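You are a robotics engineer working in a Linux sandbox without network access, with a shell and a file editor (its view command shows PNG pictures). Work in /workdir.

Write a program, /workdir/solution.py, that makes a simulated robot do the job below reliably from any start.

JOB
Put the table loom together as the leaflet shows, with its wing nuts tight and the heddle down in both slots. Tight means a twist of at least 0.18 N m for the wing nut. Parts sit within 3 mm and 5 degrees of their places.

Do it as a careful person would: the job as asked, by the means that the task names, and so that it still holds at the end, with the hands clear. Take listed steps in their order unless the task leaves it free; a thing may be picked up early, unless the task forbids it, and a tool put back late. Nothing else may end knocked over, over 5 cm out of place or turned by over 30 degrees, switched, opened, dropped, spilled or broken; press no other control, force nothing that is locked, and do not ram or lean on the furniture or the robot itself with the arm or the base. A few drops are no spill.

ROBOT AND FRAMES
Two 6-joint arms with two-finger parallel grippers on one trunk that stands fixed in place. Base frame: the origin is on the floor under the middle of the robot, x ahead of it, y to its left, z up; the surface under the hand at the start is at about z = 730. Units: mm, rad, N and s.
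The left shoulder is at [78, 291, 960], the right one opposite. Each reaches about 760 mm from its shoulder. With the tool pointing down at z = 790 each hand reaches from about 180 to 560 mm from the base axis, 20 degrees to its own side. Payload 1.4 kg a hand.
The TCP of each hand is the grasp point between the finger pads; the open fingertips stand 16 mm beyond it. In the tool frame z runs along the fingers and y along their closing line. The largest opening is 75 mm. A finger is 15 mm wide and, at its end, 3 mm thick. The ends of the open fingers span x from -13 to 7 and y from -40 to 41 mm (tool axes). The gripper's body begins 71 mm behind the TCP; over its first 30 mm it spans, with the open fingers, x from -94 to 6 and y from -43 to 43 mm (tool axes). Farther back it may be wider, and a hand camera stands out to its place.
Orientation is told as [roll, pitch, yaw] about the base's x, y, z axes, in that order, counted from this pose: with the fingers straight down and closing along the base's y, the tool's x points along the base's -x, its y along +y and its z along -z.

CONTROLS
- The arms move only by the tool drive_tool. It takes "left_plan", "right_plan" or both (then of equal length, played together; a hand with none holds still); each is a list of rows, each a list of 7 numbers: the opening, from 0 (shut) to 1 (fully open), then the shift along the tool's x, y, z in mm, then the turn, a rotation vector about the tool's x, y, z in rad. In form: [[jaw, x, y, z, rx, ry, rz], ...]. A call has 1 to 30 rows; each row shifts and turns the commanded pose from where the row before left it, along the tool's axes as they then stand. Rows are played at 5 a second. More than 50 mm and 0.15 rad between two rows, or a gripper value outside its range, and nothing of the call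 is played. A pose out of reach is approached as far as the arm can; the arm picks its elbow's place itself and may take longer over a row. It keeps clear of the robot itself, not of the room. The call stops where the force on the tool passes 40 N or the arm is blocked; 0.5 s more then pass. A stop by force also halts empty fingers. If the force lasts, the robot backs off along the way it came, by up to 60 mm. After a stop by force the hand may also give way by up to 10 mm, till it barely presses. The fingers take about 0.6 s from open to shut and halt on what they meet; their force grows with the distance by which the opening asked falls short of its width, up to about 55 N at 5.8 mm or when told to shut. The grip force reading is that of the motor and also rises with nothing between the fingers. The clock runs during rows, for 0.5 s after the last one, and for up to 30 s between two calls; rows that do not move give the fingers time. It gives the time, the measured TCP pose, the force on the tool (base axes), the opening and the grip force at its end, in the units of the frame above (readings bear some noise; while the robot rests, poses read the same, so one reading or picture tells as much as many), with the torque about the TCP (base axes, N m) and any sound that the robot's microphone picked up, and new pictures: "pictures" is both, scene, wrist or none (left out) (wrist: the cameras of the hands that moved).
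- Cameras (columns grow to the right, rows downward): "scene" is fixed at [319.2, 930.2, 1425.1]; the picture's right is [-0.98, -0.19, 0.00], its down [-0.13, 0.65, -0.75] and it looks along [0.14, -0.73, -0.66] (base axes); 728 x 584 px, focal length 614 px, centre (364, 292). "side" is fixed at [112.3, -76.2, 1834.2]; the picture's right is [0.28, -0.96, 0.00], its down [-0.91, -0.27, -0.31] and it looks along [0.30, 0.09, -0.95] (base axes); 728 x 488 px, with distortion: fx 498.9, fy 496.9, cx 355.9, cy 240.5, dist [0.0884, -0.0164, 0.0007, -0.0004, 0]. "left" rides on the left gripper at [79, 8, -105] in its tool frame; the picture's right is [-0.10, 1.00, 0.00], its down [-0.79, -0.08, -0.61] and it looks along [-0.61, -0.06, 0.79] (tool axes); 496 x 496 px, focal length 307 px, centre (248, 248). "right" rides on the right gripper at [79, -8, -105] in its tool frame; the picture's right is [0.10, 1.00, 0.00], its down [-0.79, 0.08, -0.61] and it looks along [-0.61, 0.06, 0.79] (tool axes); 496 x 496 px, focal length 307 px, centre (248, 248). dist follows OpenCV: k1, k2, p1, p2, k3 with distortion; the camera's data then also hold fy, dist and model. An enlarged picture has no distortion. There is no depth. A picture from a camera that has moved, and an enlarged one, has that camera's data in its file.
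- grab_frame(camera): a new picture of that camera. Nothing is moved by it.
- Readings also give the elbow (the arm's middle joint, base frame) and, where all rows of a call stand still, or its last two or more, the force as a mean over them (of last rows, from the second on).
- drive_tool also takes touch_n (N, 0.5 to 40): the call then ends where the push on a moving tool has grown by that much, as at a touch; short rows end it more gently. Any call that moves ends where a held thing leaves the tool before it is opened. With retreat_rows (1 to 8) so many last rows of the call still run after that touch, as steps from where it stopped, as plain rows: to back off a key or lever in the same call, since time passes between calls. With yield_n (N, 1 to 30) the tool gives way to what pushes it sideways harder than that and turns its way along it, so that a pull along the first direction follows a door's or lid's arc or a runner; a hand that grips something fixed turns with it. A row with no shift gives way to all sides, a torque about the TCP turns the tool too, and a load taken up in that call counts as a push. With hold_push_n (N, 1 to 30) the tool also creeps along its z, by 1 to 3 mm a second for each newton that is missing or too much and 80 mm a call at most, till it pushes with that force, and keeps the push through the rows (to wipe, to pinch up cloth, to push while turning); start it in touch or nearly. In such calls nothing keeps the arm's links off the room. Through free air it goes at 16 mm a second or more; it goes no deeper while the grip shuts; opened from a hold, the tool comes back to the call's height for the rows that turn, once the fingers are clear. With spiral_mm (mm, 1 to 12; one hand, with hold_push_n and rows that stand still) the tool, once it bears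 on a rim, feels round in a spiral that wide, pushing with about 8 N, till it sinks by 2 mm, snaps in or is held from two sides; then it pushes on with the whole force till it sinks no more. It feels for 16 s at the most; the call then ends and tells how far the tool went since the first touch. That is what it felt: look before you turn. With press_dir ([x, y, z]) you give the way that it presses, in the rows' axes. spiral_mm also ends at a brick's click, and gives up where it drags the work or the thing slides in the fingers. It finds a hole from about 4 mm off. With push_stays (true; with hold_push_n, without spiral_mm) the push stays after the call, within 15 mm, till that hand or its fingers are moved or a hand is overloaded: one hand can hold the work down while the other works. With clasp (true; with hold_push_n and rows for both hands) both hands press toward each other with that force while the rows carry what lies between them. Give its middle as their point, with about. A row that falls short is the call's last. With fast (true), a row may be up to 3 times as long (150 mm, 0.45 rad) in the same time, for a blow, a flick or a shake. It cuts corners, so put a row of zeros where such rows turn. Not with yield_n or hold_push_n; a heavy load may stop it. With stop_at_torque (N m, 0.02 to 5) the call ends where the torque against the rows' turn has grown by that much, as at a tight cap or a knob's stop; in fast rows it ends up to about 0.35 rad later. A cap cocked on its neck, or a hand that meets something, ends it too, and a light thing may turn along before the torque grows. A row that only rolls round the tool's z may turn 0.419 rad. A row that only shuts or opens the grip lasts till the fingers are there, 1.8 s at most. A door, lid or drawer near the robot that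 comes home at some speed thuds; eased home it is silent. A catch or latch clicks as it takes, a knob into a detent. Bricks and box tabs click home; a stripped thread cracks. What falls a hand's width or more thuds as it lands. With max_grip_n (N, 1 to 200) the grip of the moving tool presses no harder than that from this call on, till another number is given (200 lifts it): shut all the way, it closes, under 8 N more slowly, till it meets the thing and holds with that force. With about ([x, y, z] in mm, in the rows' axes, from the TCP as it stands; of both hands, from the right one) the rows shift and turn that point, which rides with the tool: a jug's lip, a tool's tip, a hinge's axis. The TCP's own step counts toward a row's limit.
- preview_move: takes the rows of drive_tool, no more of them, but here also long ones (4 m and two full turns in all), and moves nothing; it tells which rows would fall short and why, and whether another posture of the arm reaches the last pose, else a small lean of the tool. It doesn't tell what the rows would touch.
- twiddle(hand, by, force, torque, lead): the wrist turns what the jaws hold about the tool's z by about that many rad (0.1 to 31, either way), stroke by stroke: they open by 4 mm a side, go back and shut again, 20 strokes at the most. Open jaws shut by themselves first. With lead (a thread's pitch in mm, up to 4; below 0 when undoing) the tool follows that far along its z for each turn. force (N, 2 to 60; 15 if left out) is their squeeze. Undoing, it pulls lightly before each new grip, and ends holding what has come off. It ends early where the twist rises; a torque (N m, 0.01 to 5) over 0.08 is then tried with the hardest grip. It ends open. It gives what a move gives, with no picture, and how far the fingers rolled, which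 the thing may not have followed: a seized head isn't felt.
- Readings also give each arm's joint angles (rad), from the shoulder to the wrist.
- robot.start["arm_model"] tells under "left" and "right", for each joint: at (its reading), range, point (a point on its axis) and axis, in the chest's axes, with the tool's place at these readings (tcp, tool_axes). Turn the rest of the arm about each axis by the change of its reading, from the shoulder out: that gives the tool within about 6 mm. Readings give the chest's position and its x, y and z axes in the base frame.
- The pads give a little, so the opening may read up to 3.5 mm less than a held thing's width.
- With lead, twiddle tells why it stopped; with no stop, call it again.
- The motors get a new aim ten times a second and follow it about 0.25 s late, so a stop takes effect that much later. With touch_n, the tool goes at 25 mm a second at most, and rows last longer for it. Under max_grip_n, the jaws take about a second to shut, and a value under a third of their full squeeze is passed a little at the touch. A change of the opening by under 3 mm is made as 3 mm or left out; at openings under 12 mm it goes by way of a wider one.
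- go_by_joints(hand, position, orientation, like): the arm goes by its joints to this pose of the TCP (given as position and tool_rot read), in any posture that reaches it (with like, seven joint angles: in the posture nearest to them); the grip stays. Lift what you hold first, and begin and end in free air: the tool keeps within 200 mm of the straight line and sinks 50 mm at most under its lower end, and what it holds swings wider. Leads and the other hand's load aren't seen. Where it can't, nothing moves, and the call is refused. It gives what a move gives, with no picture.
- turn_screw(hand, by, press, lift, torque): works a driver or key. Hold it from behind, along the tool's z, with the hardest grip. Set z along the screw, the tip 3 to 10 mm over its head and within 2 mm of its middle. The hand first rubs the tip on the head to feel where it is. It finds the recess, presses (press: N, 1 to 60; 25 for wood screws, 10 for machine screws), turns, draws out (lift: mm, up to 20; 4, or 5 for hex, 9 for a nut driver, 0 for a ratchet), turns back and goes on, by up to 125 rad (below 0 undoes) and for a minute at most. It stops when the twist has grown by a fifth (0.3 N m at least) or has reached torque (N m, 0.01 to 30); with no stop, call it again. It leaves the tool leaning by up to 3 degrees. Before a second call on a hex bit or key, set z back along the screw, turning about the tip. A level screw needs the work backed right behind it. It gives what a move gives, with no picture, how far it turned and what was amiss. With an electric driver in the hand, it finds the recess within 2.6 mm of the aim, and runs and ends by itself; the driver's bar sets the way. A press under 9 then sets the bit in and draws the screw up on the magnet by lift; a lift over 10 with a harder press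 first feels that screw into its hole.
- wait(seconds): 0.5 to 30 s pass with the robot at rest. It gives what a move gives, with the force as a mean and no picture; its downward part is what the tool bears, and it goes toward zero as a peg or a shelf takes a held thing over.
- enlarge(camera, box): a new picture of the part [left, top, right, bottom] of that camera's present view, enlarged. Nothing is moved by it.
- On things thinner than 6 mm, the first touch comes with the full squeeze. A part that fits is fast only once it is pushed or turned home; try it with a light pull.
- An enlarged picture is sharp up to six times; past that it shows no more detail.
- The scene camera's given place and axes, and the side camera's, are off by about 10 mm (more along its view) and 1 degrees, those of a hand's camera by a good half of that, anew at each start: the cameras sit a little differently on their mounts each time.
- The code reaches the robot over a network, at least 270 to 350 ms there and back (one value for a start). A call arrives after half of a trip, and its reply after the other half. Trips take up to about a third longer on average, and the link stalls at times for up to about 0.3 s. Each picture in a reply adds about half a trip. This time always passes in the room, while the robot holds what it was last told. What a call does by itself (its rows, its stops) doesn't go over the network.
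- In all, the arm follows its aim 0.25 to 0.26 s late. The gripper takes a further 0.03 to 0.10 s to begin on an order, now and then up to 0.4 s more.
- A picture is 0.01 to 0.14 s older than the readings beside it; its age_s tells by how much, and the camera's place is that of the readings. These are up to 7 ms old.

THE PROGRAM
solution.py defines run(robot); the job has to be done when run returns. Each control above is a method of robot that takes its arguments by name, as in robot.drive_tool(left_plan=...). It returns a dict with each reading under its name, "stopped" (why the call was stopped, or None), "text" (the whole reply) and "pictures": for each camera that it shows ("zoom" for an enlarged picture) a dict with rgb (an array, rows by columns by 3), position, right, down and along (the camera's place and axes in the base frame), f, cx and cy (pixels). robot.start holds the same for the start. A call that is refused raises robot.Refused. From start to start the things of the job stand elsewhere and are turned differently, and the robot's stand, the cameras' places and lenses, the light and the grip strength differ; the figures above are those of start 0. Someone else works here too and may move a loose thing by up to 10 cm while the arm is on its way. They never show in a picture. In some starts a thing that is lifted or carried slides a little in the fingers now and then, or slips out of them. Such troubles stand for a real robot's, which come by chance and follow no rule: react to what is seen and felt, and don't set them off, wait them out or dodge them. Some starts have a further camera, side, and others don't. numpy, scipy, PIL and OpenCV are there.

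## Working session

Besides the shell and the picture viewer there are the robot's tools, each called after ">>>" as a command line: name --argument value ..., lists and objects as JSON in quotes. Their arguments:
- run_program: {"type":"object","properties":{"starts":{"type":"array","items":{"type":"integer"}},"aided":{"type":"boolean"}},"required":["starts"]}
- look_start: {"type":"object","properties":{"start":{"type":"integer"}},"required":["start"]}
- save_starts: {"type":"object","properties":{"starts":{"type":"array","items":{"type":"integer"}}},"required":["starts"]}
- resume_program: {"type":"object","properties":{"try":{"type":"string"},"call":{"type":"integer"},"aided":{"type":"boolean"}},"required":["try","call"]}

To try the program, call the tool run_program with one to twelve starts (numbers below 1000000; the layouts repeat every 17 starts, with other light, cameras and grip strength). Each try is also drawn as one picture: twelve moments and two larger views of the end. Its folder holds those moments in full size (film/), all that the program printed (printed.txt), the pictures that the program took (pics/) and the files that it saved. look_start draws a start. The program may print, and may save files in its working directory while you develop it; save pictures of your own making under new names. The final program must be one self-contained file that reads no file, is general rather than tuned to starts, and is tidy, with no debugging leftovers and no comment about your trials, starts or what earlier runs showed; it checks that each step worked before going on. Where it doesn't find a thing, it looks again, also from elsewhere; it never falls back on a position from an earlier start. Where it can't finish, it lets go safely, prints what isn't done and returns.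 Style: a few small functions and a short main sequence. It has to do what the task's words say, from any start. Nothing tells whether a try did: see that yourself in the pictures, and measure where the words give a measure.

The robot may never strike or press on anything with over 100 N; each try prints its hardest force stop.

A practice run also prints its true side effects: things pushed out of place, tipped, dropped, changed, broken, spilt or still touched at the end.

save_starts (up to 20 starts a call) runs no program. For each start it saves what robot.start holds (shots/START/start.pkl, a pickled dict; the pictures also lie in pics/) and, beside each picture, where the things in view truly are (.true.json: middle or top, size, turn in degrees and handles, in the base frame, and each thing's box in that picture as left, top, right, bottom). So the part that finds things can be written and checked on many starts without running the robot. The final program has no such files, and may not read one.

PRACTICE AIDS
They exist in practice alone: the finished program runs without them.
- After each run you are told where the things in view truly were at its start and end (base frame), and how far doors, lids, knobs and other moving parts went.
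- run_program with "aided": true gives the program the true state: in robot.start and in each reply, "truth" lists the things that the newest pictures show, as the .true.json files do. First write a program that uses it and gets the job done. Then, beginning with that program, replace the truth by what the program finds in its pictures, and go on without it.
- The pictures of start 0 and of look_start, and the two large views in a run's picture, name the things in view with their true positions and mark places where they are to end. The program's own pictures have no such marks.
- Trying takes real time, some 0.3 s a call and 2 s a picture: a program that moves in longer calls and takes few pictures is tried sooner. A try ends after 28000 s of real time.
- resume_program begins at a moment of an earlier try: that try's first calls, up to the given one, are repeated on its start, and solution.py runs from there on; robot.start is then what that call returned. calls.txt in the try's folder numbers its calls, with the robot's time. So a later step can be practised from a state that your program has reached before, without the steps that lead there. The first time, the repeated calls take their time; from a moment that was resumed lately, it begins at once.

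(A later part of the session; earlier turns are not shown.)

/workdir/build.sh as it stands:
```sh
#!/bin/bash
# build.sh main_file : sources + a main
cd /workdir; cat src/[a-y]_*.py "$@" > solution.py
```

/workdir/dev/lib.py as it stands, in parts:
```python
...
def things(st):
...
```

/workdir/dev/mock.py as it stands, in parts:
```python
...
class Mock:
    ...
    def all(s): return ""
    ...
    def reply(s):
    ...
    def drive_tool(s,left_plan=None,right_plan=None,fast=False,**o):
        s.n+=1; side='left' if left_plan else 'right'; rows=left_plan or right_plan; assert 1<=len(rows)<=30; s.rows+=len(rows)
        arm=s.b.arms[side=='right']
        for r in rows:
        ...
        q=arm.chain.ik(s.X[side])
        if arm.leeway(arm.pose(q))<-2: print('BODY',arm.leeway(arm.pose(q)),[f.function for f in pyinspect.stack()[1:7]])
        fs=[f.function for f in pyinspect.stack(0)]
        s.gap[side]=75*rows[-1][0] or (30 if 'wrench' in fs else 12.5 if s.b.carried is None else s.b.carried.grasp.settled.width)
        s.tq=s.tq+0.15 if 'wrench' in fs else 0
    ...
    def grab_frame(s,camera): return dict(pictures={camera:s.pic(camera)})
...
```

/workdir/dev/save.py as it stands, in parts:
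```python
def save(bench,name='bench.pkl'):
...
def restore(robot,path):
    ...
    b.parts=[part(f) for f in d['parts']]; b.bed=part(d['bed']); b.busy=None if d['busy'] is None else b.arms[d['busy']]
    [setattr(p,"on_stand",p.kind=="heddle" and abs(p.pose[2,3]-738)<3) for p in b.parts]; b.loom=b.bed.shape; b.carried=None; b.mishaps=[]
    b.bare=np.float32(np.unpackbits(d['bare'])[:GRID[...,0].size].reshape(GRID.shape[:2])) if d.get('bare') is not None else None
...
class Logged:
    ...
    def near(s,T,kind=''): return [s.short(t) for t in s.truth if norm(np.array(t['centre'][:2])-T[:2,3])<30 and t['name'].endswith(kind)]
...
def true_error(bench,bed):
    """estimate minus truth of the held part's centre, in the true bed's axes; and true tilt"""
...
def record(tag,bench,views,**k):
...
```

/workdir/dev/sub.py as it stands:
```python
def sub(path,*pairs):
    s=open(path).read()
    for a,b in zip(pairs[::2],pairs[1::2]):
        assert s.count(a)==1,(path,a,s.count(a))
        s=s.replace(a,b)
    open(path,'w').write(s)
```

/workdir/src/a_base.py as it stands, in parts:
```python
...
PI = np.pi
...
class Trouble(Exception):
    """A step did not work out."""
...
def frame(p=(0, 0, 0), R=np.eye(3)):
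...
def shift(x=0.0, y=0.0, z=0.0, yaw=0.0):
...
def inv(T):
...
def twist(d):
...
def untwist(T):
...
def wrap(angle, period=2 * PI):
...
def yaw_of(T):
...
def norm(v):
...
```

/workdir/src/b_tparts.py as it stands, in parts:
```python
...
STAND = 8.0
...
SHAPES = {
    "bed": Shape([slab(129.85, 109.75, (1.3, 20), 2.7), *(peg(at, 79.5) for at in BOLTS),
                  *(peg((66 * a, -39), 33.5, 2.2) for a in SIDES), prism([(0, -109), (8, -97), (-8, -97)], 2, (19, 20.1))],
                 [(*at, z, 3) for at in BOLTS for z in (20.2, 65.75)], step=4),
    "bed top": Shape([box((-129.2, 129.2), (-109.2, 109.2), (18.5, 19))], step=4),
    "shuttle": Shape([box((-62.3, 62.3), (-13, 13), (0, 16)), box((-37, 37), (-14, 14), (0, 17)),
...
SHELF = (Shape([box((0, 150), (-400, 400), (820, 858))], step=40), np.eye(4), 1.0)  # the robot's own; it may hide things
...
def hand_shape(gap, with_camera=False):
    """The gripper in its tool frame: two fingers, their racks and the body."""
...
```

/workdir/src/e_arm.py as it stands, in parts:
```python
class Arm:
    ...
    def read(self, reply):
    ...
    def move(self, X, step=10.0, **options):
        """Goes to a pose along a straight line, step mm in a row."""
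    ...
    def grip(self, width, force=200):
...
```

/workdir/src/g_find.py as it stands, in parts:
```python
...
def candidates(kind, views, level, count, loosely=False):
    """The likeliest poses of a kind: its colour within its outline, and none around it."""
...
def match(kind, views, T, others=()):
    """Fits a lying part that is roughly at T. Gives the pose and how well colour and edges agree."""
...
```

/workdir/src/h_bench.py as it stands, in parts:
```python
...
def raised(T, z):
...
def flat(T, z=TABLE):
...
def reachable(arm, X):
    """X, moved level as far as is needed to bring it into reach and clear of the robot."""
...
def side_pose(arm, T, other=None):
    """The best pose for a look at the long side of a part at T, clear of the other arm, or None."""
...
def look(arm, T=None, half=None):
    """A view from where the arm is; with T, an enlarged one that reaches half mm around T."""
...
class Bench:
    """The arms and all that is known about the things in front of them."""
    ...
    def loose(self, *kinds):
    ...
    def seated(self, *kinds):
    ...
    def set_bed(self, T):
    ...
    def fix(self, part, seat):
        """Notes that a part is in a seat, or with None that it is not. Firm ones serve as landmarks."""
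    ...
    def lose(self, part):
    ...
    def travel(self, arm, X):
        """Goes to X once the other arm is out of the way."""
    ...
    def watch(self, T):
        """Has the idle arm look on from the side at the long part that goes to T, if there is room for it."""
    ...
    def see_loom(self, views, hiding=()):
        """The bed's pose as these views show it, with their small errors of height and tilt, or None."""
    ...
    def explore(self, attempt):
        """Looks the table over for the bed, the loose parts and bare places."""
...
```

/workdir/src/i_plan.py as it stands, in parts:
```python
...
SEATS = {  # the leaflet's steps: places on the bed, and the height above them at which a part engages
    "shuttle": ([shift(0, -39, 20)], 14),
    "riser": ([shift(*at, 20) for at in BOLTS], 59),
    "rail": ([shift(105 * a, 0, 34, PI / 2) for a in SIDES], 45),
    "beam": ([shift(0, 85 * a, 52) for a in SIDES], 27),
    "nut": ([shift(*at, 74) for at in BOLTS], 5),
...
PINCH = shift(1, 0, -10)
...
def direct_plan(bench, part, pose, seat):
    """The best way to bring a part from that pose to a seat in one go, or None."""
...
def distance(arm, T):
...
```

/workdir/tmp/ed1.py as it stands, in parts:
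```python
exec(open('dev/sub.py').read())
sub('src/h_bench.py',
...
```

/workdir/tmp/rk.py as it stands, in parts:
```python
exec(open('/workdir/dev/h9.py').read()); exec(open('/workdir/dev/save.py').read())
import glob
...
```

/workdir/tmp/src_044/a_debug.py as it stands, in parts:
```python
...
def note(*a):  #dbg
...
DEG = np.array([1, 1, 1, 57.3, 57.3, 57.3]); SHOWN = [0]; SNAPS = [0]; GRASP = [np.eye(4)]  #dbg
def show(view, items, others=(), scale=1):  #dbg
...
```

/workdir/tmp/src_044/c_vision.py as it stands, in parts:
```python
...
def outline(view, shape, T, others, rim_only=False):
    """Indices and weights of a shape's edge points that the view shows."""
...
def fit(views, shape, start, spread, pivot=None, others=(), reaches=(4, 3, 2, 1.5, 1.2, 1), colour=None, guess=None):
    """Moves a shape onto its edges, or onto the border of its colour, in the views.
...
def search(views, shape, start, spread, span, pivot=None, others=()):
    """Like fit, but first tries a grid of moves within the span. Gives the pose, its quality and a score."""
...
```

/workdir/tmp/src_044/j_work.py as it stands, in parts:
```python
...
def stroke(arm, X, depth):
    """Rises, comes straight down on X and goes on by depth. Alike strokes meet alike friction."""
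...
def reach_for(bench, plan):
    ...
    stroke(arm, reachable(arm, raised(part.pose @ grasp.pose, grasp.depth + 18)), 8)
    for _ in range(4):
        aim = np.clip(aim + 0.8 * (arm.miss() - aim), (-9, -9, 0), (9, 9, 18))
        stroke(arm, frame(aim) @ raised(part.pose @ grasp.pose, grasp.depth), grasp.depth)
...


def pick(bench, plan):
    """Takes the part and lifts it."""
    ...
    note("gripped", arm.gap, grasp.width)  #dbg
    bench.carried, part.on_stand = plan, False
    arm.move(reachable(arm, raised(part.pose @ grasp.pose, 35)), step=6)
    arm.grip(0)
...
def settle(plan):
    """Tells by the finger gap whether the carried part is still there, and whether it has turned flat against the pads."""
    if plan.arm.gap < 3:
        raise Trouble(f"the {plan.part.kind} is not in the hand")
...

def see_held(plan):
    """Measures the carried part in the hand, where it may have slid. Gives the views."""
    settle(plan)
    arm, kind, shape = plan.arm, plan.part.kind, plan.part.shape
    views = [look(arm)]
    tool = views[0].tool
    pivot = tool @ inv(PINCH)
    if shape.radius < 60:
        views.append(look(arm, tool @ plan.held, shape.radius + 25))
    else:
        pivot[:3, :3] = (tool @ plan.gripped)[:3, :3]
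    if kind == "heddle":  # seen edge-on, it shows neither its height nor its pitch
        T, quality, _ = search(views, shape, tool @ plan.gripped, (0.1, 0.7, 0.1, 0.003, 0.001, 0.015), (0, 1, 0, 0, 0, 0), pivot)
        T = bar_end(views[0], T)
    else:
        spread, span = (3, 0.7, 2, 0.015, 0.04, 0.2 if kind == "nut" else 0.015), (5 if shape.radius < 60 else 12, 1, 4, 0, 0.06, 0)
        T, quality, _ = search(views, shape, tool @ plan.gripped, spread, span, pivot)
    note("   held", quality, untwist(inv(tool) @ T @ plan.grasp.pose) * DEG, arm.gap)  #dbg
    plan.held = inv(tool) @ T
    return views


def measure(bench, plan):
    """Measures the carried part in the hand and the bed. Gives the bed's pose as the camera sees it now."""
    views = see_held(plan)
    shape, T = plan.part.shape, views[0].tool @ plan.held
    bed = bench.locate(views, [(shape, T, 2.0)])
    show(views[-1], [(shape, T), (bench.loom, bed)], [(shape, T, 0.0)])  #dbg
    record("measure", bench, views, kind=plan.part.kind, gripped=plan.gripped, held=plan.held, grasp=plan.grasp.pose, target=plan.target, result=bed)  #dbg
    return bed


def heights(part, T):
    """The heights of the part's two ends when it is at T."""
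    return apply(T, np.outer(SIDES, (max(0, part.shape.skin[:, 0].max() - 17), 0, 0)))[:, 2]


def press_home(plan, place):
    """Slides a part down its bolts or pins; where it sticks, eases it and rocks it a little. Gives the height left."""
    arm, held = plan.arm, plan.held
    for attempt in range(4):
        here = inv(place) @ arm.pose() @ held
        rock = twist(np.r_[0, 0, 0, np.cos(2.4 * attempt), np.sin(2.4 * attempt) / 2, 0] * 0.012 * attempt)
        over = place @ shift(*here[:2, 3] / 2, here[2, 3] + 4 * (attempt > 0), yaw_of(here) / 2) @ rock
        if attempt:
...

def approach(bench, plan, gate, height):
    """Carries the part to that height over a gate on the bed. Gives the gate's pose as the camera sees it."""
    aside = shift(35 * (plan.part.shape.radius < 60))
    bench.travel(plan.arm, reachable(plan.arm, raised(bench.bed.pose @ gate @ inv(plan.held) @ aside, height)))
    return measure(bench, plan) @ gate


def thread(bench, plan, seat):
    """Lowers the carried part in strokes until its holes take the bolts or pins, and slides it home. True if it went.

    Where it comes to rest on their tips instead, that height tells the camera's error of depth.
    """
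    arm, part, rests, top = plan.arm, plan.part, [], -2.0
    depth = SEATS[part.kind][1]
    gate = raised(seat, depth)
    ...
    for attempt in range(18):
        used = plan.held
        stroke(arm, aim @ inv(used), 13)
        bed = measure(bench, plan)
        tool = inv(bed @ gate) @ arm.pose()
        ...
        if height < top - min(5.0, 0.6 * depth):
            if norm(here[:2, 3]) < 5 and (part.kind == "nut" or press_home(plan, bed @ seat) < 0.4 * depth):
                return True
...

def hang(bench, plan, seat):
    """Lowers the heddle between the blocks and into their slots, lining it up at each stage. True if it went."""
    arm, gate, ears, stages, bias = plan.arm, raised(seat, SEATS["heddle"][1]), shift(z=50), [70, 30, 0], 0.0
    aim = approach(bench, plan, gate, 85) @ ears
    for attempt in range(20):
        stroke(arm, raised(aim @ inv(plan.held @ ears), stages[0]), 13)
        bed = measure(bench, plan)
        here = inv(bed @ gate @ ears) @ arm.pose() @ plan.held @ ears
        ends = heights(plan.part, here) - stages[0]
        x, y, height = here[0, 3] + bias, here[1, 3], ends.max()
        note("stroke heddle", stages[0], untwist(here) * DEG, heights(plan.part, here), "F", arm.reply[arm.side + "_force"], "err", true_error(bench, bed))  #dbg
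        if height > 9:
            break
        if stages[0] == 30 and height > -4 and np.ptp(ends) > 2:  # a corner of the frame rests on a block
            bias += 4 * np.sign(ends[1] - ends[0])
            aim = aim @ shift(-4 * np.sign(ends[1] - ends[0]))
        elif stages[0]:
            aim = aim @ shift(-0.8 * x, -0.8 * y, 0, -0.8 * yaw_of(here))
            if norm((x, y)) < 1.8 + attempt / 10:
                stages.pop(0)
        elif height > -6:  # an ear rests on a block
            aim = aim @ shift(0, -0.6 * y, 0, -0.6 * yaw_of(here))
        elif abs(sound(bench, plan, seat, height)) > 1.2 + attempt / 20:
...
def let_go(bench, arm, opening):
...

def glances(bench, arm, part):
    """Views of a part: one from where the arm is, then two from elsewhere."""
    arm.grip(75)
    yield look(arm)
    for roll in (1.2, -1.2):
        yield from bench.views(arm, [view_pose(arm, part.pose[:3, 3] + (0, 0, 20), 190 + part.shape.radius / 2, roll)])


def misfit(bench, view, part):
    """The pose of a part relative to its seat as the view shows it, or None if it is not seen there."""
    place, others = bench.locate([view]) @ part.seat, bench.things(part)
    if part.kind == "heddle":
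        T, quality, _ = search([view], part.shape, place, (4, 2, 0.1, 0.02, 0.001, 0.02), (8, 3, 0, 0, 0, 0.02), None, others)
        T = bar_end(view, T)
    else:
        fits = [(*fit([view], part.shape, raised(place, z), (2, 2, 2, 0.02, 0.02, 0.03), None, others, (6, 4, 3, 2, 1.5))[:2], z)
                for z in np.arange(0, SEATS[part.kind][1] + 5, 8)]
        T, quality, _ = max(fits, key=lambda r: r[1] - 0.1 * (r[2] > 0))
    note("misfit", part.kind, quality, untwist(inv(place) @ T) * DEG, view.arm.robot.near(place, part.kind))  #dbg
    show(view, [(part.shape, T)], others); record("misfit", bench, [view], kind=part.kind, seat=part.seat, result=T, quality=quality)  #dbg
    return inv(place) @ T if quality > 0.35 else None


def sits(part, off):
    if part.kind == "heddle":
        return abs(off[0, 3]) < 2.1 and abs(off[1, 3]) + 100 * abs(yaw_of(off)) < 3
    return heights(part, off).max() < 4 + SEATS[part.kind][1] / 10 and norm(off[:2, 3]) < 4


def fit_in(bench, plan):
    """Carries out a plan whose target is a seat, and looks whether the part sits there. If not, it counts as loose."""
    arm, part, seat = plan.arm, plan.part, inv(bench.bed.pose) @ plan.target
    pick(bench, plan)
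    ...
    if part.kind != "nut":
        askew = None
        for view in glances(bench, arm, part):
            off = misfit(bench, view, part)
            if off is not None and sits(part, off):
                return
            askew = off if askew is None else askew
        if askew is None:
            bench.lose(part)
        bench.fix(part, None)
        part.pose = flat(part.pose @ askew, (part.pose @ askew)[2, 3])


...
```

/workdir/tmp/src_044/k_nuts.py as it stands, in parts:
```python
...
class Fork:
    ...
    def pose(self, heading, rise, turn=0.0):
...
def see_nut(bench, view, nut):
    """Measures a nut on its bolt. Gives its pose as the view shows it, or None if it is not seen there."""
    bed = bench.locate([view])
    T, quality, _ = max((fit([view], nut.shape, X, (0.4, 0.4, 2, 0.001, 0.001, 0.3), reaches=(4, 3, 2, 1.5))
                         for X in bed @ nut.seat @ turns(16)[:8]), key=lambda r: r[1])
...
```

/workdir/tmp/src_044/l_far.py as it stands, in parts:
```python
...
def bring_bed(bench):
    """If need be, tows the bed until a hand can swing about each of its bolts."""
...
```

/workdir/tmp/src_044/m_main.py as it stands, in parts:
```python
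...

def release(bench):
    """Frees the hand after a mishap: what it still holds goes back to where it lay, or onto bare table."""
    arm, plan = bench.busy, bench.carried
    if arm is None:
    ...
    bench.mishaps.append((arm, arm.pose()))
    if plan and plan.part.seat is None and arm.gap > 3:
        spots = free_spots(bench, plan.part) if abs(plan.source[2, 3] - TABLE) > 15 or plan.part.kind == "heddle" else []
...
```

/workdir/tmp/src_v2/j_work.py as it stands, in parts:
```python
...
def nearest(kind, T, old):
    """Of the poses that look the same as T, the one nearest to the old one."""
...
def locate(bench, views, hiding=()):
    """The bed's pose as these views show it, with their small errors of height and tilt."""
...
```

View /workdir/runs/044_start1766/show_002.jpg

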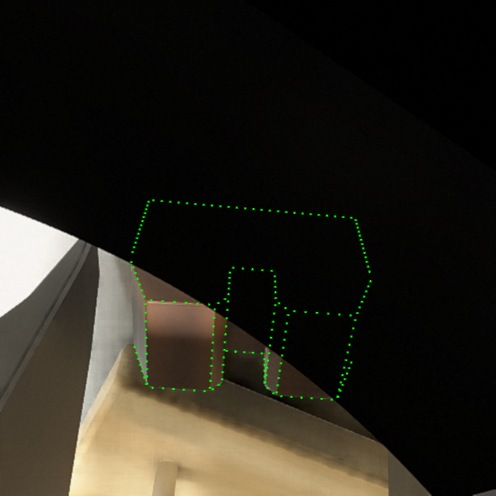

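```bash
cd /workdir; cat > tmp/ed2.py <<'EOF'
exec(open('dev/sub.py').read())
import re
s=open('src/j_work.py').read()
def cut(s,name):
    m=re.search(r'^def %s\(.*?(?=^def |\Z)'%name,s,re.S|re.M); return s[:m.start()]+'@@'+name+'@@'+s[m.end():]
for n in ('inspect','bar_end','see_held','measure','sound','hang','glances','misfit','sits','approach'): s=cut(s,n)
new=dict(bar_end='',sound='')
new['inspect']='''def guesses(bench, view, part):
    """Where a lying part may be: where it was, a little higher or lower, or where its colour shows nearby."""
    yield from (raised(part.pose, z) for z in (0, -10, 10))
    for T, _ in candidates(part.kind, [view], part.pose[2, 3] - STAND * (part.kind == "heddle"), 4, True):
        nearest_part = min(bench.parts, key=lambda p: norm((p.pose - T)[:2, 3]))
        if nearest_part is part and norm((T - part.pose)[:2, 3]) < 40:
            yield nearest(part.kind, T, part.pose)


def inspect(bench, arm, part):
    """Measures a lying part from where the arm is, unless other things hide it."""
    others, view, shape = [*bench.things(part), SHELF], look(arm), part.shape
    if outline(view, shape, part.pose, others)[1].sum() < 0.4 * outline(view, shape, part.pose, ())[1].sum():
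        note("hidden", part.kind)  #dbg
        return
    shape = SHAPES["heddle on stand"] if part.on_stand else shape
    spread = (5, 5, 0.1 if shape is SHAPES["heddle"] else 4, 0.001, 0.001, 0.25)
    fits = []
    for guess in guesses(bench, view, part):
        fits += [search([view], shape, X, spread, (9, 7, 0, 0, 0, 4 / shape.radius), None, others)
                 for X in (guess, match(part.kind, [view], guess, others)[0])]
        T, quality, _ = max(fits, key=lambda r: r[2])
        if quality > (0.35 if distance(arm, part.pose) < 560 else 0.5):
            break
    record("inspect", bench, [view], kind=part.kind, pose=part.pose, result=T, quality=quality); sharp = 0  #dbg
    if shape.radius < 60:
        view = look(arm, T, shape.radius + 15)
        T, sharp, _ = fit([view], shape, T, spread, None, others, (8, 6, 4, 3, 2, 2, 1.5))
        quality = max(quality, sharp)
    note("inspect", part.kind, (T - part.pose)[:3, 3], 57.3 * wrap(yaw_of(T) - yaw_of(part.pose), PI), quality, sharp)  #dbg
    show(view, [(shape, T)], others)  #dbg
    if quality < 0.3:
        bench.lose(part)
    part.pose = nearest(part.kind, flat(T, T[2, 3]), part.pose)


'''
new['see_held']='''def see_held(plan):
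    """Measures the carried part in the hand, where it may have slid. Gives the views."""
    settle(plan)
    arm, kind, shape = plan.arm, plan.part.kind, plan.part.shape
    views = [look(arm)]
    tool = views[0].tool
    pivot = tool @ inv(PINCH)
    if shape.radius < 60:
        views.append(look(arm, tool @ plan.held, shape.radius + 25))
    else:
        pivot[:3, :3] = (tool @ plan.gripped)[:3, :3]
    spread, span = (3, 0.7, 2, 0.015, 0.04, 0.015), (5 if shape.radius < 60 else 12, 1, 4, 0, 0.06, 0)
    if kind == "nut":  # it may turn between the pads
        spread, span = spread[:5] + (0.25,), span[:5] + (0.4,)
    elif kind == "heddle":  # seen edge-on, it shows only how it lies across the hand
        spread, span = (0.1, 0.7, 0.1, 0.003, 0.001, 0.015), (0, 1, 0, 0, 0, 0)
    T, quality, _ = search(views, shape, tool @ plan.gripped, spread, span, pivot)
    note("   held", quality, untwist(inv(tool) @ T @ plan.grasp.pose) * DEG, arm.gap)  #dbg
    plan.held = inv(tool) @ T
    return views


def see_from_side(bench, plan, bed):
    """Has the watcher measure how far the carried part has slid and pitched in the hand."""
    shape, tool = plan.part.shape, plan.arm.pose()
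    view, hand = look(bench.watcher, raised(bed, 70), 170), hand_shape(round(plan.arm.gap), True)
    loom = bench.see_loom([view], [(shape, tool @ plan.held, 8.0), (hand, tool, 8.0)])
    if loom is not None:
        tool = loom @ inv(bed) @ tool
        pivot = frame((tool @ inv(PINCH))[:3, 3], (tool @ plan.held)[:3, :3])
        T, quality, _ = search([view], shape, tool @ plan.held, (8, 0.1, 4, 0.001, 0.06, 0.001), (18, 0, 8, 0, 0.14, 0),
                               pivot, [(hand, tool, 2.0), (bench.loom, loom, 0.0)])
        note("   side", quality, untwist(inv(tool @ plan.held) @ T) * DEG)  #dbg
        show(view, [(shape, T), (bench.loom, loom), (hand, tool)], [(shape, T, 0.0), (hand, tool, 0.0)]); record("side", bench, [view], kind=plan.part.kind, held=plan.held, tool=tool, loom=loom, result=T, quality=quality, gap=plan.arm.gap)  #dbg
        if quality > 0.3:
            plan.held = inv(tool) @ T
            plan.gripped = plan.gripped @ twist(untwist(inv(plan.gripped) @ plan.held) * (1, 0, 1, 0, 1, 0))


'''
new['measure']='''def measure(bench, plan):
    """Measures the carried part in the hand and the bed. Gives the bed's pose as the hand's camera sees it now."""
    views = see_held(plan)
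    shape, T = plan.part.shape, views[0].tool @ plan.held
    bed = bench.locate(views, [(shape, T, 2.0)])
    show(views[-1], [(shape, T), (bench.loom, bed)], [(shape, T, 0.0)])  #dbg
    record("measure", bench, views, kind=plan.part.kind, gripped=plan.gripped, held=plan.held, grasp=plan.grasp.pose, target=plan.target, result=bed)  #dbg
    if bench.watcher:
        see_from_side(bench, plan, bed)
    return bed


'''
new['approach']='''def approach(bench, plan, gate, height):
    """Carries the part to that height over a gate on the bed. Gives the gate's pose as the camera sees it."""
    aside = shift(35 * (plan.part.shape.radius < 60))
    bench.travel(plan.arm, reachable(plan.arm, raised(bench.bed.pose @ gate @ inv(plan.held) @ aside, height)))
    if plan.part.kind == "heddle":
        bench.watch(bench.bed.pose @ raised(gate, 30))
    return measure(bench, plan) @ gate


'''
new['hang']='''def hang(bench, plan, seat):
    """Lowers the heddle between the blocks and into their slots, lining it up at each stage. True if it went."""
    arm, gate, ears, stage = plan.arm, raised(seat, SEATS["heddle"][1]), shift(z=50), 0
    aim = approach(bench, plan, gate, 85) @ ears
    for attempt in range(24):
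        (level, depth), used = ((72, 13), (30, 13), (0, 12), (-16, 1))[stage], plan.held
        stroke(arm, raised(aim @ inv(used @ ears), level), depth)
        tool = inv(measure(bench, plan) @ raised(gate @ ears, level - depth)) @ arm.pose()
        here, off = tool @ plan.held @ ears, untwist(tool @ used @ ears)
        rests, miss = heights(plan.part, here).max() > 7, norm(here[:2, 3]) - attempt / 20
        note("stroke heddle", level, untwist(here) * DEG, heights(plan.part, here), "F", arm.reply[arm.side + "_force"], "err", true_error(bench, inv(tool @ inv(arm.pose())) @ inv(raised(gate @ ears, level - depth))))  #dbg
        if stage > 1 and not rests and abs(here[0, 3]) < 1 + attempt / 20:
            return True
        aim = aim @ twist(-0.8 * off * (1, stage < 3, stage == 0, 0, stage == 0, stage < 3))
        if rests:
            stage -= stage in (1, 3)
        elif miss < 2 or stage == 2:
            stage = min(stage + 1, 3)
    return False


'''
new['glances']='''def glances(bench, arm, part):
    """Views of a part: one from where the arms are, then one from the side with each arm."""
    arm.grip(75)
    yield look(bench.watcher, part.pose, 170) if bench.watcher else look(arm)
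    for other in sorted(bench.arms, key=lambda other: other is not arm):
        X = side_pose(other, part.pose)
        if X is not None:
            bench.travel(other, X)
            yield look(other, part.pose, 170)


'''
new['misfit']='''def misfit(bench, view, part):
    """The pose of a part relative to its seat as the view shows it, or None if it is not seen there."""
    bed, others = bench.see_loom([view]), bench.things(part)
    if bed is None:
        return None
    place = bed @ part.seat
    if part.kind == "heddle":
        T, quality, _ = search([view], part.shape, place, (4, 0.5, 4, 0.01, 0.04, 0.004), (8, 0, 15, 0, 0.1, 0), None, others)
    else:
        fits = [(*fit([view], part.shape, raised(place, z), (2, 2, 2, 0.02, 0.02, 0.03), None, others, (6, 4, 3, 2, 1.5))[:2], z)
                for z in np.arange(0, SEATS[part.kind][1] + 5, 8)]
        T, quality, _ = max(fits, key=lambda r: r[1] - 0.1 * (r[2] > 0))
    note("misfit", part.kind, quality, untwist(inv(place) @ T) * DEG, view.arm.robot.near(place, part.kind))  #dbg
    show(view, [(part.shape, T)], others); record("misfit", bench, [view], kind=part.kind, seat=part.seat, result=T, quality=quality)  #dbg
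    bench.set_bed(bed)
    return inv(place) @ T if quality > 0.35 else None


'''
new['sits']='''def sits(part, off):
    if part.kind == "heddle":
        return abs(off[0, 3]) < 2.2 and heights(part, off).max() < 4
    return heights(part, off).max() < 4 + SEATS[part.kind][1] / 10 and norm(off[:2, 3]) < 4


'''
for k,v in new.items(): s=s.replace('@@'+k+'@@',v)
open('src/j_work.py','w').write(s)
sub('src/j_work.py',
'''    for _ in range(4):
        aim = np.clip(aim + 0.8 * (arm.miss() - aim), (-9, -9, 0), (9, 9, 18))''','''    lowest = np.clip(arm.miss()[2], -9, 0)  # the lag in free air; lower down it may be the table that stops the hand
    for _ in range(4):
        aim = np.clip(aim + 0.8 * (arm.miss() - aim), (-9, -9, lowest), (9, 9, 18))''',
'''    bench.carried, part.on_stand = plan, False
''','''    if arm.gap < grasp.least:
        let_go(bench, arm, grasp.opening)
        raise Trouble(f"the fingers have missed the {part.kind}")
    bench.carried, part.on_stand = plan, False
''',
'''    if plan.arm.gap < 3:''','''    if plan.arm.gap < 1.5:''',
'''    arm, part, rests, top = plan.arm, plan.part, [], -2.0
''','''    arm, part, rests, top = plan.arm, plan.part, [], -1.2
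''',
'''        used = plan.held
        stroke(arm, aim @ inv(used), 13)
''','''        if attempt == 2 and part.shape.radius > 60:
            bench.watch(bench.bed.pose @ gate)
            measure(bench, plan)
        used = plan.held
        stroke(arm, aim @ inv(used), 13)
        if part.kind == "nut" and arm.gap < 1.5:  # a thread that has caught draws the nut out of the fingers
            return True
''',
'''            if norm(here[:2, 3]) < 5 and (part.kind == "nut" or press_home(plan, bed @ seat) < 0.4 * depth):''',
'''            if norm(here[:2, 3]) < 5 and (height > top - 8.3 if part.kind == "nut" else press_home(plan, bed @ seat) < 0.4 * depth):''',
'''        askew = None
        for view in glances(bench, arm, part):
            off = misfit(bench, view, part)
            if off is not None and sits(part, off):
                return
            askew = off if askew is None else askew
        if askew is None:
            bench.lose(part)
        bench.fix(part, None)
        part.pose = flat(part.pose @ askew, (part.pose @ askew)[2, 3])
''','''        check(bench, arm, part)
''',
'''def fit_in(bench, plan):
    """Carries out a plan whose target is a seat, and looks whether the part sits there. If not, it counts as loose."""
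''','''def check(bench, arm, part):
    """Looks whether a part sits in its seat. If most views deny it, the part counts as loose again."""
    good, askew = 0, []
    for off in (misfit(bench, view, part) for view in glances(bench, arm, part)):
        if off is not None:
            good, askew = good + sits(part, off), askew + [off] * (not sits(part, off))
        if good > len(askew):
            return
    if not askew:
        bench.lose(part)
    if good < len(askew):
        bench.fix(part, None)
        part.pose = flat(part.pose @ askew[-1], (part.pose @ askew[-1])[2, 3])


def fit_in(bench, plan):
    """Carries out a plan whose target is a seat."""
''')
sub('src/k_nuts.py','''    bed = bench.locate([view])
    T, quality''','''    bed = bench.locate([view])
    T, quality''')
sub('src/m_main.py','arm.gap > 3:','arm.gap > 1.5:',
'''    for attempt in range(4):
        try:
            bench.explore(attempt)
''','''    progress = []
    while len(progress) < 5 or max(progress[-5:]) > max(progress[:-5], default=0):  # five fruitless attempts end it
        try:
            bench.explore(len(progress))
''','''            release(bench)
    for arm''','''            release(bench)
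            progress.append(sum(1 + part.tight for part in bench.seated()))
    for arm''')
sub('dev/save.py','b.carried=None;','b.carried=b.watcher=None;')
EOF
python tmp/ed2.py; ./build.sh dev/save.py; python dev/lint.py | grep -v "unused local"; python dev/nt.py 044_start1757 1 2000 | grep -n "misfit rail" | cut -c1-200; cat tmp/rake_main.py; cat dev/h9.py | head -20; cat dev/lib.py | head
```

```text
undefined view_pose in glances
unused top {'SHELF', 'GRASP', 'restore'}
106:228 misfit rail 0.77 [-0.33 0.08 0.27 0.2 0.32 0.16] ['rail[462, 133, 780] -89/0'] #45
119:251 misfit rail 0.63 [-1.27 -0.13 5.43 0.57 3.03 -0.1] ['rail[465, -77, 786] 90/4'] #50
120:254 misfit rail 0.67 [-0.64 -0.17 2.66 -0.12 1.22 -0.15] ['rail[465, -77, 786] 90/4'] #51


def run(robot):
    robot = Logged(robot)
    bench = Bench(robot)
    try:
        bench.explore(0)
        save(bench, f"bench{robot.n}.pkl")
        part = max(bench.loose("nut", "riser"), key=lambda p: min(distance(a, p.pose) for a in bench.arms))
        for _ in range(3):
            relay(bench, part, SEATS[part.kind][0][0])
            robot.grab_frame(camera="scene"); note("NOW", part.pose[:2, 3], robot.near(part.pose, part.kind))
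            if distance(bench.arms[1], part.pose) < 560:
                break
    except Trouble as trouble:
        note("TROUBLE", trouble, "call", robot.n, robot.all())
    robot.grab_frame(camera="scene"); note("END", robot.all())
exec(open('/workdir/dev/lib.py').read())
KN={'loom bed':'bed','rigid heddle':'heddle','warp beam':'beam','side rail':'rail','wing nut':'nut','frame riser':'riser','heddle block':'block','wound shuttle':'shuttle'}
def true_parts(st):
    out=[]
    for t in things(st):
        k=KN[t['name']]; out.append((k,shift(*t['centre'][:2],738 if k=='heddle' else 730,np.radians(t['yaw']+(90 if k in('rail','block') else 0)))))
    return out
def loaded(f,C):
    D,arms,views=load(f); c=C[f]
    for s,a in arms.items(): a.errors=c['errors'][s]; a.white=c['white'][s]
    for v in views: v.update()
    P=true_parts(D['start']); G=c['bed']@inv([T for k,T in P if k=='bed'][0])
    return D,arms,views,[(k,G@T) for k,T in P]
import sys,glob,pickle,time,os; import inspect as pyinspect
sys.path.insert(0,'/workdir')
def _patch(t):
    for p in filter(None,os.environ.get('PATCH','').split(';;')): t=t.replace(*p.split('=>'))
    return t
for _f in sorted(glob.glob('/workdir/src/[a-y]_*.py')): exec(_patch(open(_f).read()))
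from mont import mont
from scipy.spatial import cKDTree
np.set_printoptions(precision=2,suppress=True,linewidth=200)
class Fake:Traceback (most recent call last):
  File "/workdir/tmp/ed2.py", line 6, in <module>
    for n in ('inspect','bar_end','see_held','measure','sound','hang','glances','misfit','sits','approach'): s=cut(s,n)
                                                                                                               ~~~^^^^^
  File "/workdir/tmp/ed2.py", line 5, in cut
    m=re.search(r'^def %s\(.*?(?=^def |\Z)'%name,s,re.S|re.M); return s[:m.start()]+'@@'+name+'@@'+s[m.end():]
                                                                         ^^^^^^^
AttributeError: 'NoneType' object has no attribute 'start'
```

```bash
cd /workdir; sed -i "s|s\[:m.start()\]+'@@'+name+'@@'+s\[m.end():\]|s[:m.start()]+'def @@'+name+'@@\\\\n'+s[m.end():]|; s|s=s.replace('@@'+k+'@@',v)|s=s.replace('def @@'+k+'@@\\\\n',v)|" tmp/ed2.py; python tmp/ed2.py; grep -n "@@" src/j_work.py; ./build.sh dev/save.py; python dev/lint.py | grep -v "unused local"; sed -n 1,12p dev/lib.py >/dev/null
cat > tmp/side_main.py <<'EOF'


def run(robot):
    robot = Logged(robot)
    bench = Bench(robot)
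    try:
        bench.explore(0)
        save(bench, f"bench{robot.n}.pkl")
        bring_bed(bench)
        part = bench.loose("heddle")[0]
        plan = direct_plan(bench, part, part.pose, SEATS["heddle"][0][0])
        seat = raised(inv(bench.bed.pose) @ plan.target, 3)
        pick(bench, plan)
        note("HUNG", hang(bench, plan, seat))
        robot.grab_frame(camera="scene")
        arm = plan.arm
        arm.move(raised(arm.pose(arm.goal), -25), step=3)
        bed = measure(bench, plan)
        note("pressed", untwist(inv(bed) @ arm.pose() @ plan.held) * DEG, "err", true_error(bench, bed))
        arm.move(raised(arm.pose(arm.goal), 45), step=5)
        bed = measure(bench, plan)
        note("lifted", untwist(inv(bed) @ arm.pose() @ plan.held) * DEG, "err", true_error(bench, bed))
        bench.travel(arm, raised(arm.pose(arm.goal), 30))
    except Trouble as trouble:
        note("TROUBLE", trouble, "call", robot.n, robot.all())
    robot.grab_frame(camera="scene"); note("END", robot.all())
EOF
V="side pose" python dev/mock.py 1 10 13 2>&1 | tail -30
```

```text
unused top {'restore', 'GRASP'}
 block [385. -125. 730.] 0.58 beam [568. 334. 730.] 0.57 block [526. -190. 730.] 0.57 nut [603. -183. 730.] 0.52
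TROUBLE the fingers have missed the shuttle
Not done: 1 x shuttle, 4 x riser, 2 x rail, 2 x beam, 4 x nut, 2 x block, 1 x heddle
1 calls 9 rows 72 0 s
TROUBLE the fingers have missed the shuttle
Not done: 1 x shuttle, 4 x riser, 2 x rail, 2 x beam, 4 x nut, 2 x block, 1 x heddle
10 calls 9 rows 72 4 s
TROUBLE the fingers have missed the riser
Not done: 1 x shuttle, 4 x riser, 2 x rail, 2 x beam, 4 x nut, 2 x block, 1 x heddle
13 calls 11 rows 70 4 s
```

```bash
cd /workdir; python - <<'EOF'
exec(open('dev/sub.py').read())
sub('dev/mock.py',"fs=[f.function for f in pyinspect.stack(0)]","st=pyinspect.stack(0); fs=[f.function for f in st]; pl=next((f.frame.f_locals['plan'] for f in st if f.function=='pick'),s.b.carried)",
"12.5 if s.b.carried is None else s.b.carried.grasp.settled.width","12.5 if pl is None else pl.grasp.settled.width")
EOF
nproc; for n in 1 10 13 0 5 16; do (V="side pose,stroke heddle" python dev/mock.py $n > tmp/mock$n.txt 2>&1 &) ; done; sleep 100; tail -n 8 tmp/mock{1,10,13,0,5,16}.txt | cut -c1-230
```

```text
2
==> tmp/mock1.txt <==
  File "<frozen importlib._bootstrap>", line 1331, in _find_and_load_unlocked
  File "<frozen importlib._bootstrap>", line 935, in _load_unlocked
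  File "<frozen importlib._bootstrap>", line 1176, in exec_module
  File "<frozen ntpath>", line 172, in <module>
  File "/workdir/dev/nt.py", line 2, in <module>
    run,lo,hi=sys.argv[1],int(sys.argv[2]),int(sys.argv[3]); w=int(sys.argv[4]) if len(sys.argv)>4 else 130
                              ~~~~~~~~^^^
IndexError: list index out of range

==> tmp/mock10.txt <==
  File "<frozen importlib._bootstrap>", line 1331, in _find_and_load_unlocked
  File "<frozen importlib._bootstrap>", line 935, in _load_unlocked
  File "<frozen importlib._bootstrap>", line 1176, in exec_module
  File "<frozen ntpath>", line 172, in <module>
  File "/workdir/dev/nt.py", line 2, in <module>
    run,lo,hi=sys.argv[1],int(sys.argv[2]),int(sys.argv[3]); w=int(sys.argv[4]) if len(sys.argv)>4 else 130
                              ~~~~~~~~^^^
IndexError: list index out of range

==> tmp/mock13.txt <==
  File "<frozen importlib._bootstrap>", line 1331, in _find_and_load_unlocked
  File "<frozen importlib._bootstrap>", line 935, in _load_unlocked
  File "<frozen importlib._bootstrap>", line 1176, in exec_module
  File "<frozen ntpath>", line 172, in <module>
  File "/workdir/dev/nt.py", line 2, in <module>
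    run,lo,hi=sys.argv[1],int(sys.argv[2]),int(sys.argv[3]); w=int(sys.argv[4]) if len(sys.argv)>4 else 130
                              ~~~~~~~~^^^
IndexError: list index out of range

==> tmp/mock0.txt <==
  File "<frozen importlib._bootstrap>", line 1331, in _find_and_load_unlocked
  File "<frozen importlib._bootstrap>", line 935, in _load_unlocked
  File "<frozen importlib._bootstrap>", line 1176, in exec_module
  File "<frozen ntpath>", line 172, in <module>
  File "/workdir/dev/nt.py", line 2, in <module>
    run,lo,hi=sys.argv[1],int(sys.argv[2]),int(sys.argv[3]); w=int(sys.argv[4]) if len(sys.argv)>4 else 130
                              ~~~~~~~~^^^
IndexError: list index out of range

==> tmp/mock5.txt <==
  File "<frozen importlib._bootstrap>", line 1331, in _find_and_load_unlocked
  File "<frozen importlib._bootstrap>", line 935, in _load_unlocked
  File "<frozen importlib._bootstrap>", line 1176, in exec_module
  File "<frozen ntpath>", line 172, in <module>
  File "/workdir/dev/nt.py", line 2, in <module>
    run,lo,hi=sys.argv[1],int(sys.argv[2]),int(sys.argv[3]); w=int(sys.argv[4]) if len(sys.argv)>4 else 130
                              ~~~~~~~~^^^
IndexError: list index out of range

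==> tmp/mock16.txt <==
  File "<frozen importlib._bootstrap>", line 1331, in _find_and_load_unlocked
  File "<frozen importlib._bootstrap>", line 935, in _load_unlocked
  File "<frozen importlib._bootstrap>", line 1176, in exec_module
  File "<frozen ntpath>", line 172, in <module>
  File "/workdir/dev/nt.py", line 2, in <module>
    run,lo,hi=sys.argv[1],int(sys.argv[2]),int(sys.argv[3]); w=int(sys.argv[4]) if len(sys.argv)>4 else 130
                              ~~~~~~~~^^^
IndexError: list index out of range
```

```bash
cd /workdir; mv dev/nt.py dev/notes.py; rm -rf dev/__pycache__; (V="side pose,stroke heddle" python dev/mock.py 1 10 > tmp/mock1.txt 2>&1 &) ; V="side pose,stroke heddle" python dev/mock.py 13 5 > tmp/mock2.txt 2>&1; sleep 5; cat tmp/mock1.txt tmp/mock2.txt | cut -c1-230
```

```text
TROUBLE the nut does not go on
Not done: 4 x nut, 2 x block, 1 x heddle
1 calls 274 rows 2008 7 s
TROUBLE the nut does not go on
Not done: 4 x nut, 2 x block, 1 x heddle
10 calls 294 rows 2218 12 s
TROUBLE the nut does not go on
Not done: 4 x nut, 2 x block, 1 x heddle
13 calls 427 rows 3186 27 s
TROUBLE the nut does not go on
Not done: 4 x nut, 2 x block, 1 x heddle
5 calls 313 rows 2384 21 s
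```

```bash
cd /workdir; export PATCH="top - 8.3=>top - 20"; (V="side pose,stroke heddle" python dev/mock.py 1 10 > tmp/mock1.txt 2>&1 &) ; V="side pose,stroke heddle" python dev/mock.py 13 5 > tmp/mock2.txt 2>&1; sleep 3; cat tmp/mock1.txt tmp/mock2.txt | cut -c1-230; sed -i 's/^exec(open(.\/workdir\/dev\/h9.py.).read());/import os; os.environ.setdefault("PATCH","top - 8.3=>top - 20")\n&/' dev/mock.py; head -3 dev/mock.py
```

```text
side pose right (np.float64(0.4489147212788879), array([331., -50., 958.]), np.float64(147.31999998299997), array([  51., -238.,  195.]))
stroke heddle 72 [-0.23  0.25 -0.76  0.12  0.09  0.05] [-0.6  -0.93] F [0, 0, 0] err None
stroke heddle 30 [-0.18  0.09 -0.16  0.08  0.03  0.03] [-0.1  -0.22] F [0, 0, 0] err None
stroke heddle 0 [-0.11  0.06 -0.14  0.12  0.03 -0.11] [-0.09 -0.2 ] F [0, 0, 0] err None
The loom is put together.
1 calls 507 rows 4331 12 s
side pose right (np.float64(0.343977005944072), array([ 199.,   73., 1040.]), np.float64(158.64255522531724), array([  93., -345.,  277.]))
stroke heddle 72 [ 0.35 -0.02 -0.58 -0.04 -0.01  0.01] [-0.6  -0.55] F [0, 0, 0] err None
stroke heddle 30 [-0.31  0.12 -0.11 -0.04 -0.01 -0.03] [-0.13 -0.09] F [0, 0, 0] err None
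stroke heddle 0 [ 0.18 -0.12 -0.1  -0.04 -0.01  0.02] [-0.12 -0.08] F [0, 0, 0] err None
The loom is put together.
10 calls 575 rows 4854 25 s
side pose right (np.float64(0.47158250399625135), array([344.,  84., 957.]), np.float64(149.02972845954184), array([  59., -236.,  195.]))
stroke heddle 72 [ 0.16  0.01 -0.89 -0.1   0.02  0.03] [-0.86 -0.92] F [0, 0, 0] err None
stroke heddle 30 [-0.4   0.08 -0.17 -0.05  0.   -0.03] [-0.17 -0.18] F [0, 0, 0] err None
stroke heddle 0 [ 0.23 -0.15 -0.16 -0.08 -0.    0.01] [-0.16 -0.15] F [0, 0, 0] err None
The loom is put together.
13 calls 712 rows 5655 39 s
side pose right (np.float64(0.47248373135821076), array([354., -32., 958.]), np.float64(155.3131625594702), array([  75., -232.,  195.]))
stroke heddle 72 [ 0.13  0.14 -0.65 -0.05  0.    0.04] [-0.64 -0.65] F [0, 0, 0] err None
stroke heddle 30 [ 0.06 -0.08 -0.13 -0.    0.01 -0.09] [-0.12 -0.14] F [0, 0, 0] err None
stroke heddle 0 [ 0.05 -0.06 -0.11 -0.04 -0.01  0.04] [-0.12 -0.09] F [0, 0, 0] err None
The loom is put together.
5 calls 603 rows 4914 33 s
import os; os.environ.setdefault("PATCH","top - 8.3=>top - 20")
exec(open('/workdir/dev/h9.py').read()); exec(open('/workdir/dev/save.py').read())
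import faulthandler; faulthandler.dump_traceback_later(int(os.environ.get("TL",500)),exit=True)
```

```bash
cd /workdir; ./build.sh dev/save.py tmp/side_main.py; python dev/lint.py | grep -v "unused local"
```

```text
unused top {'restore', 'GRASP'}
```

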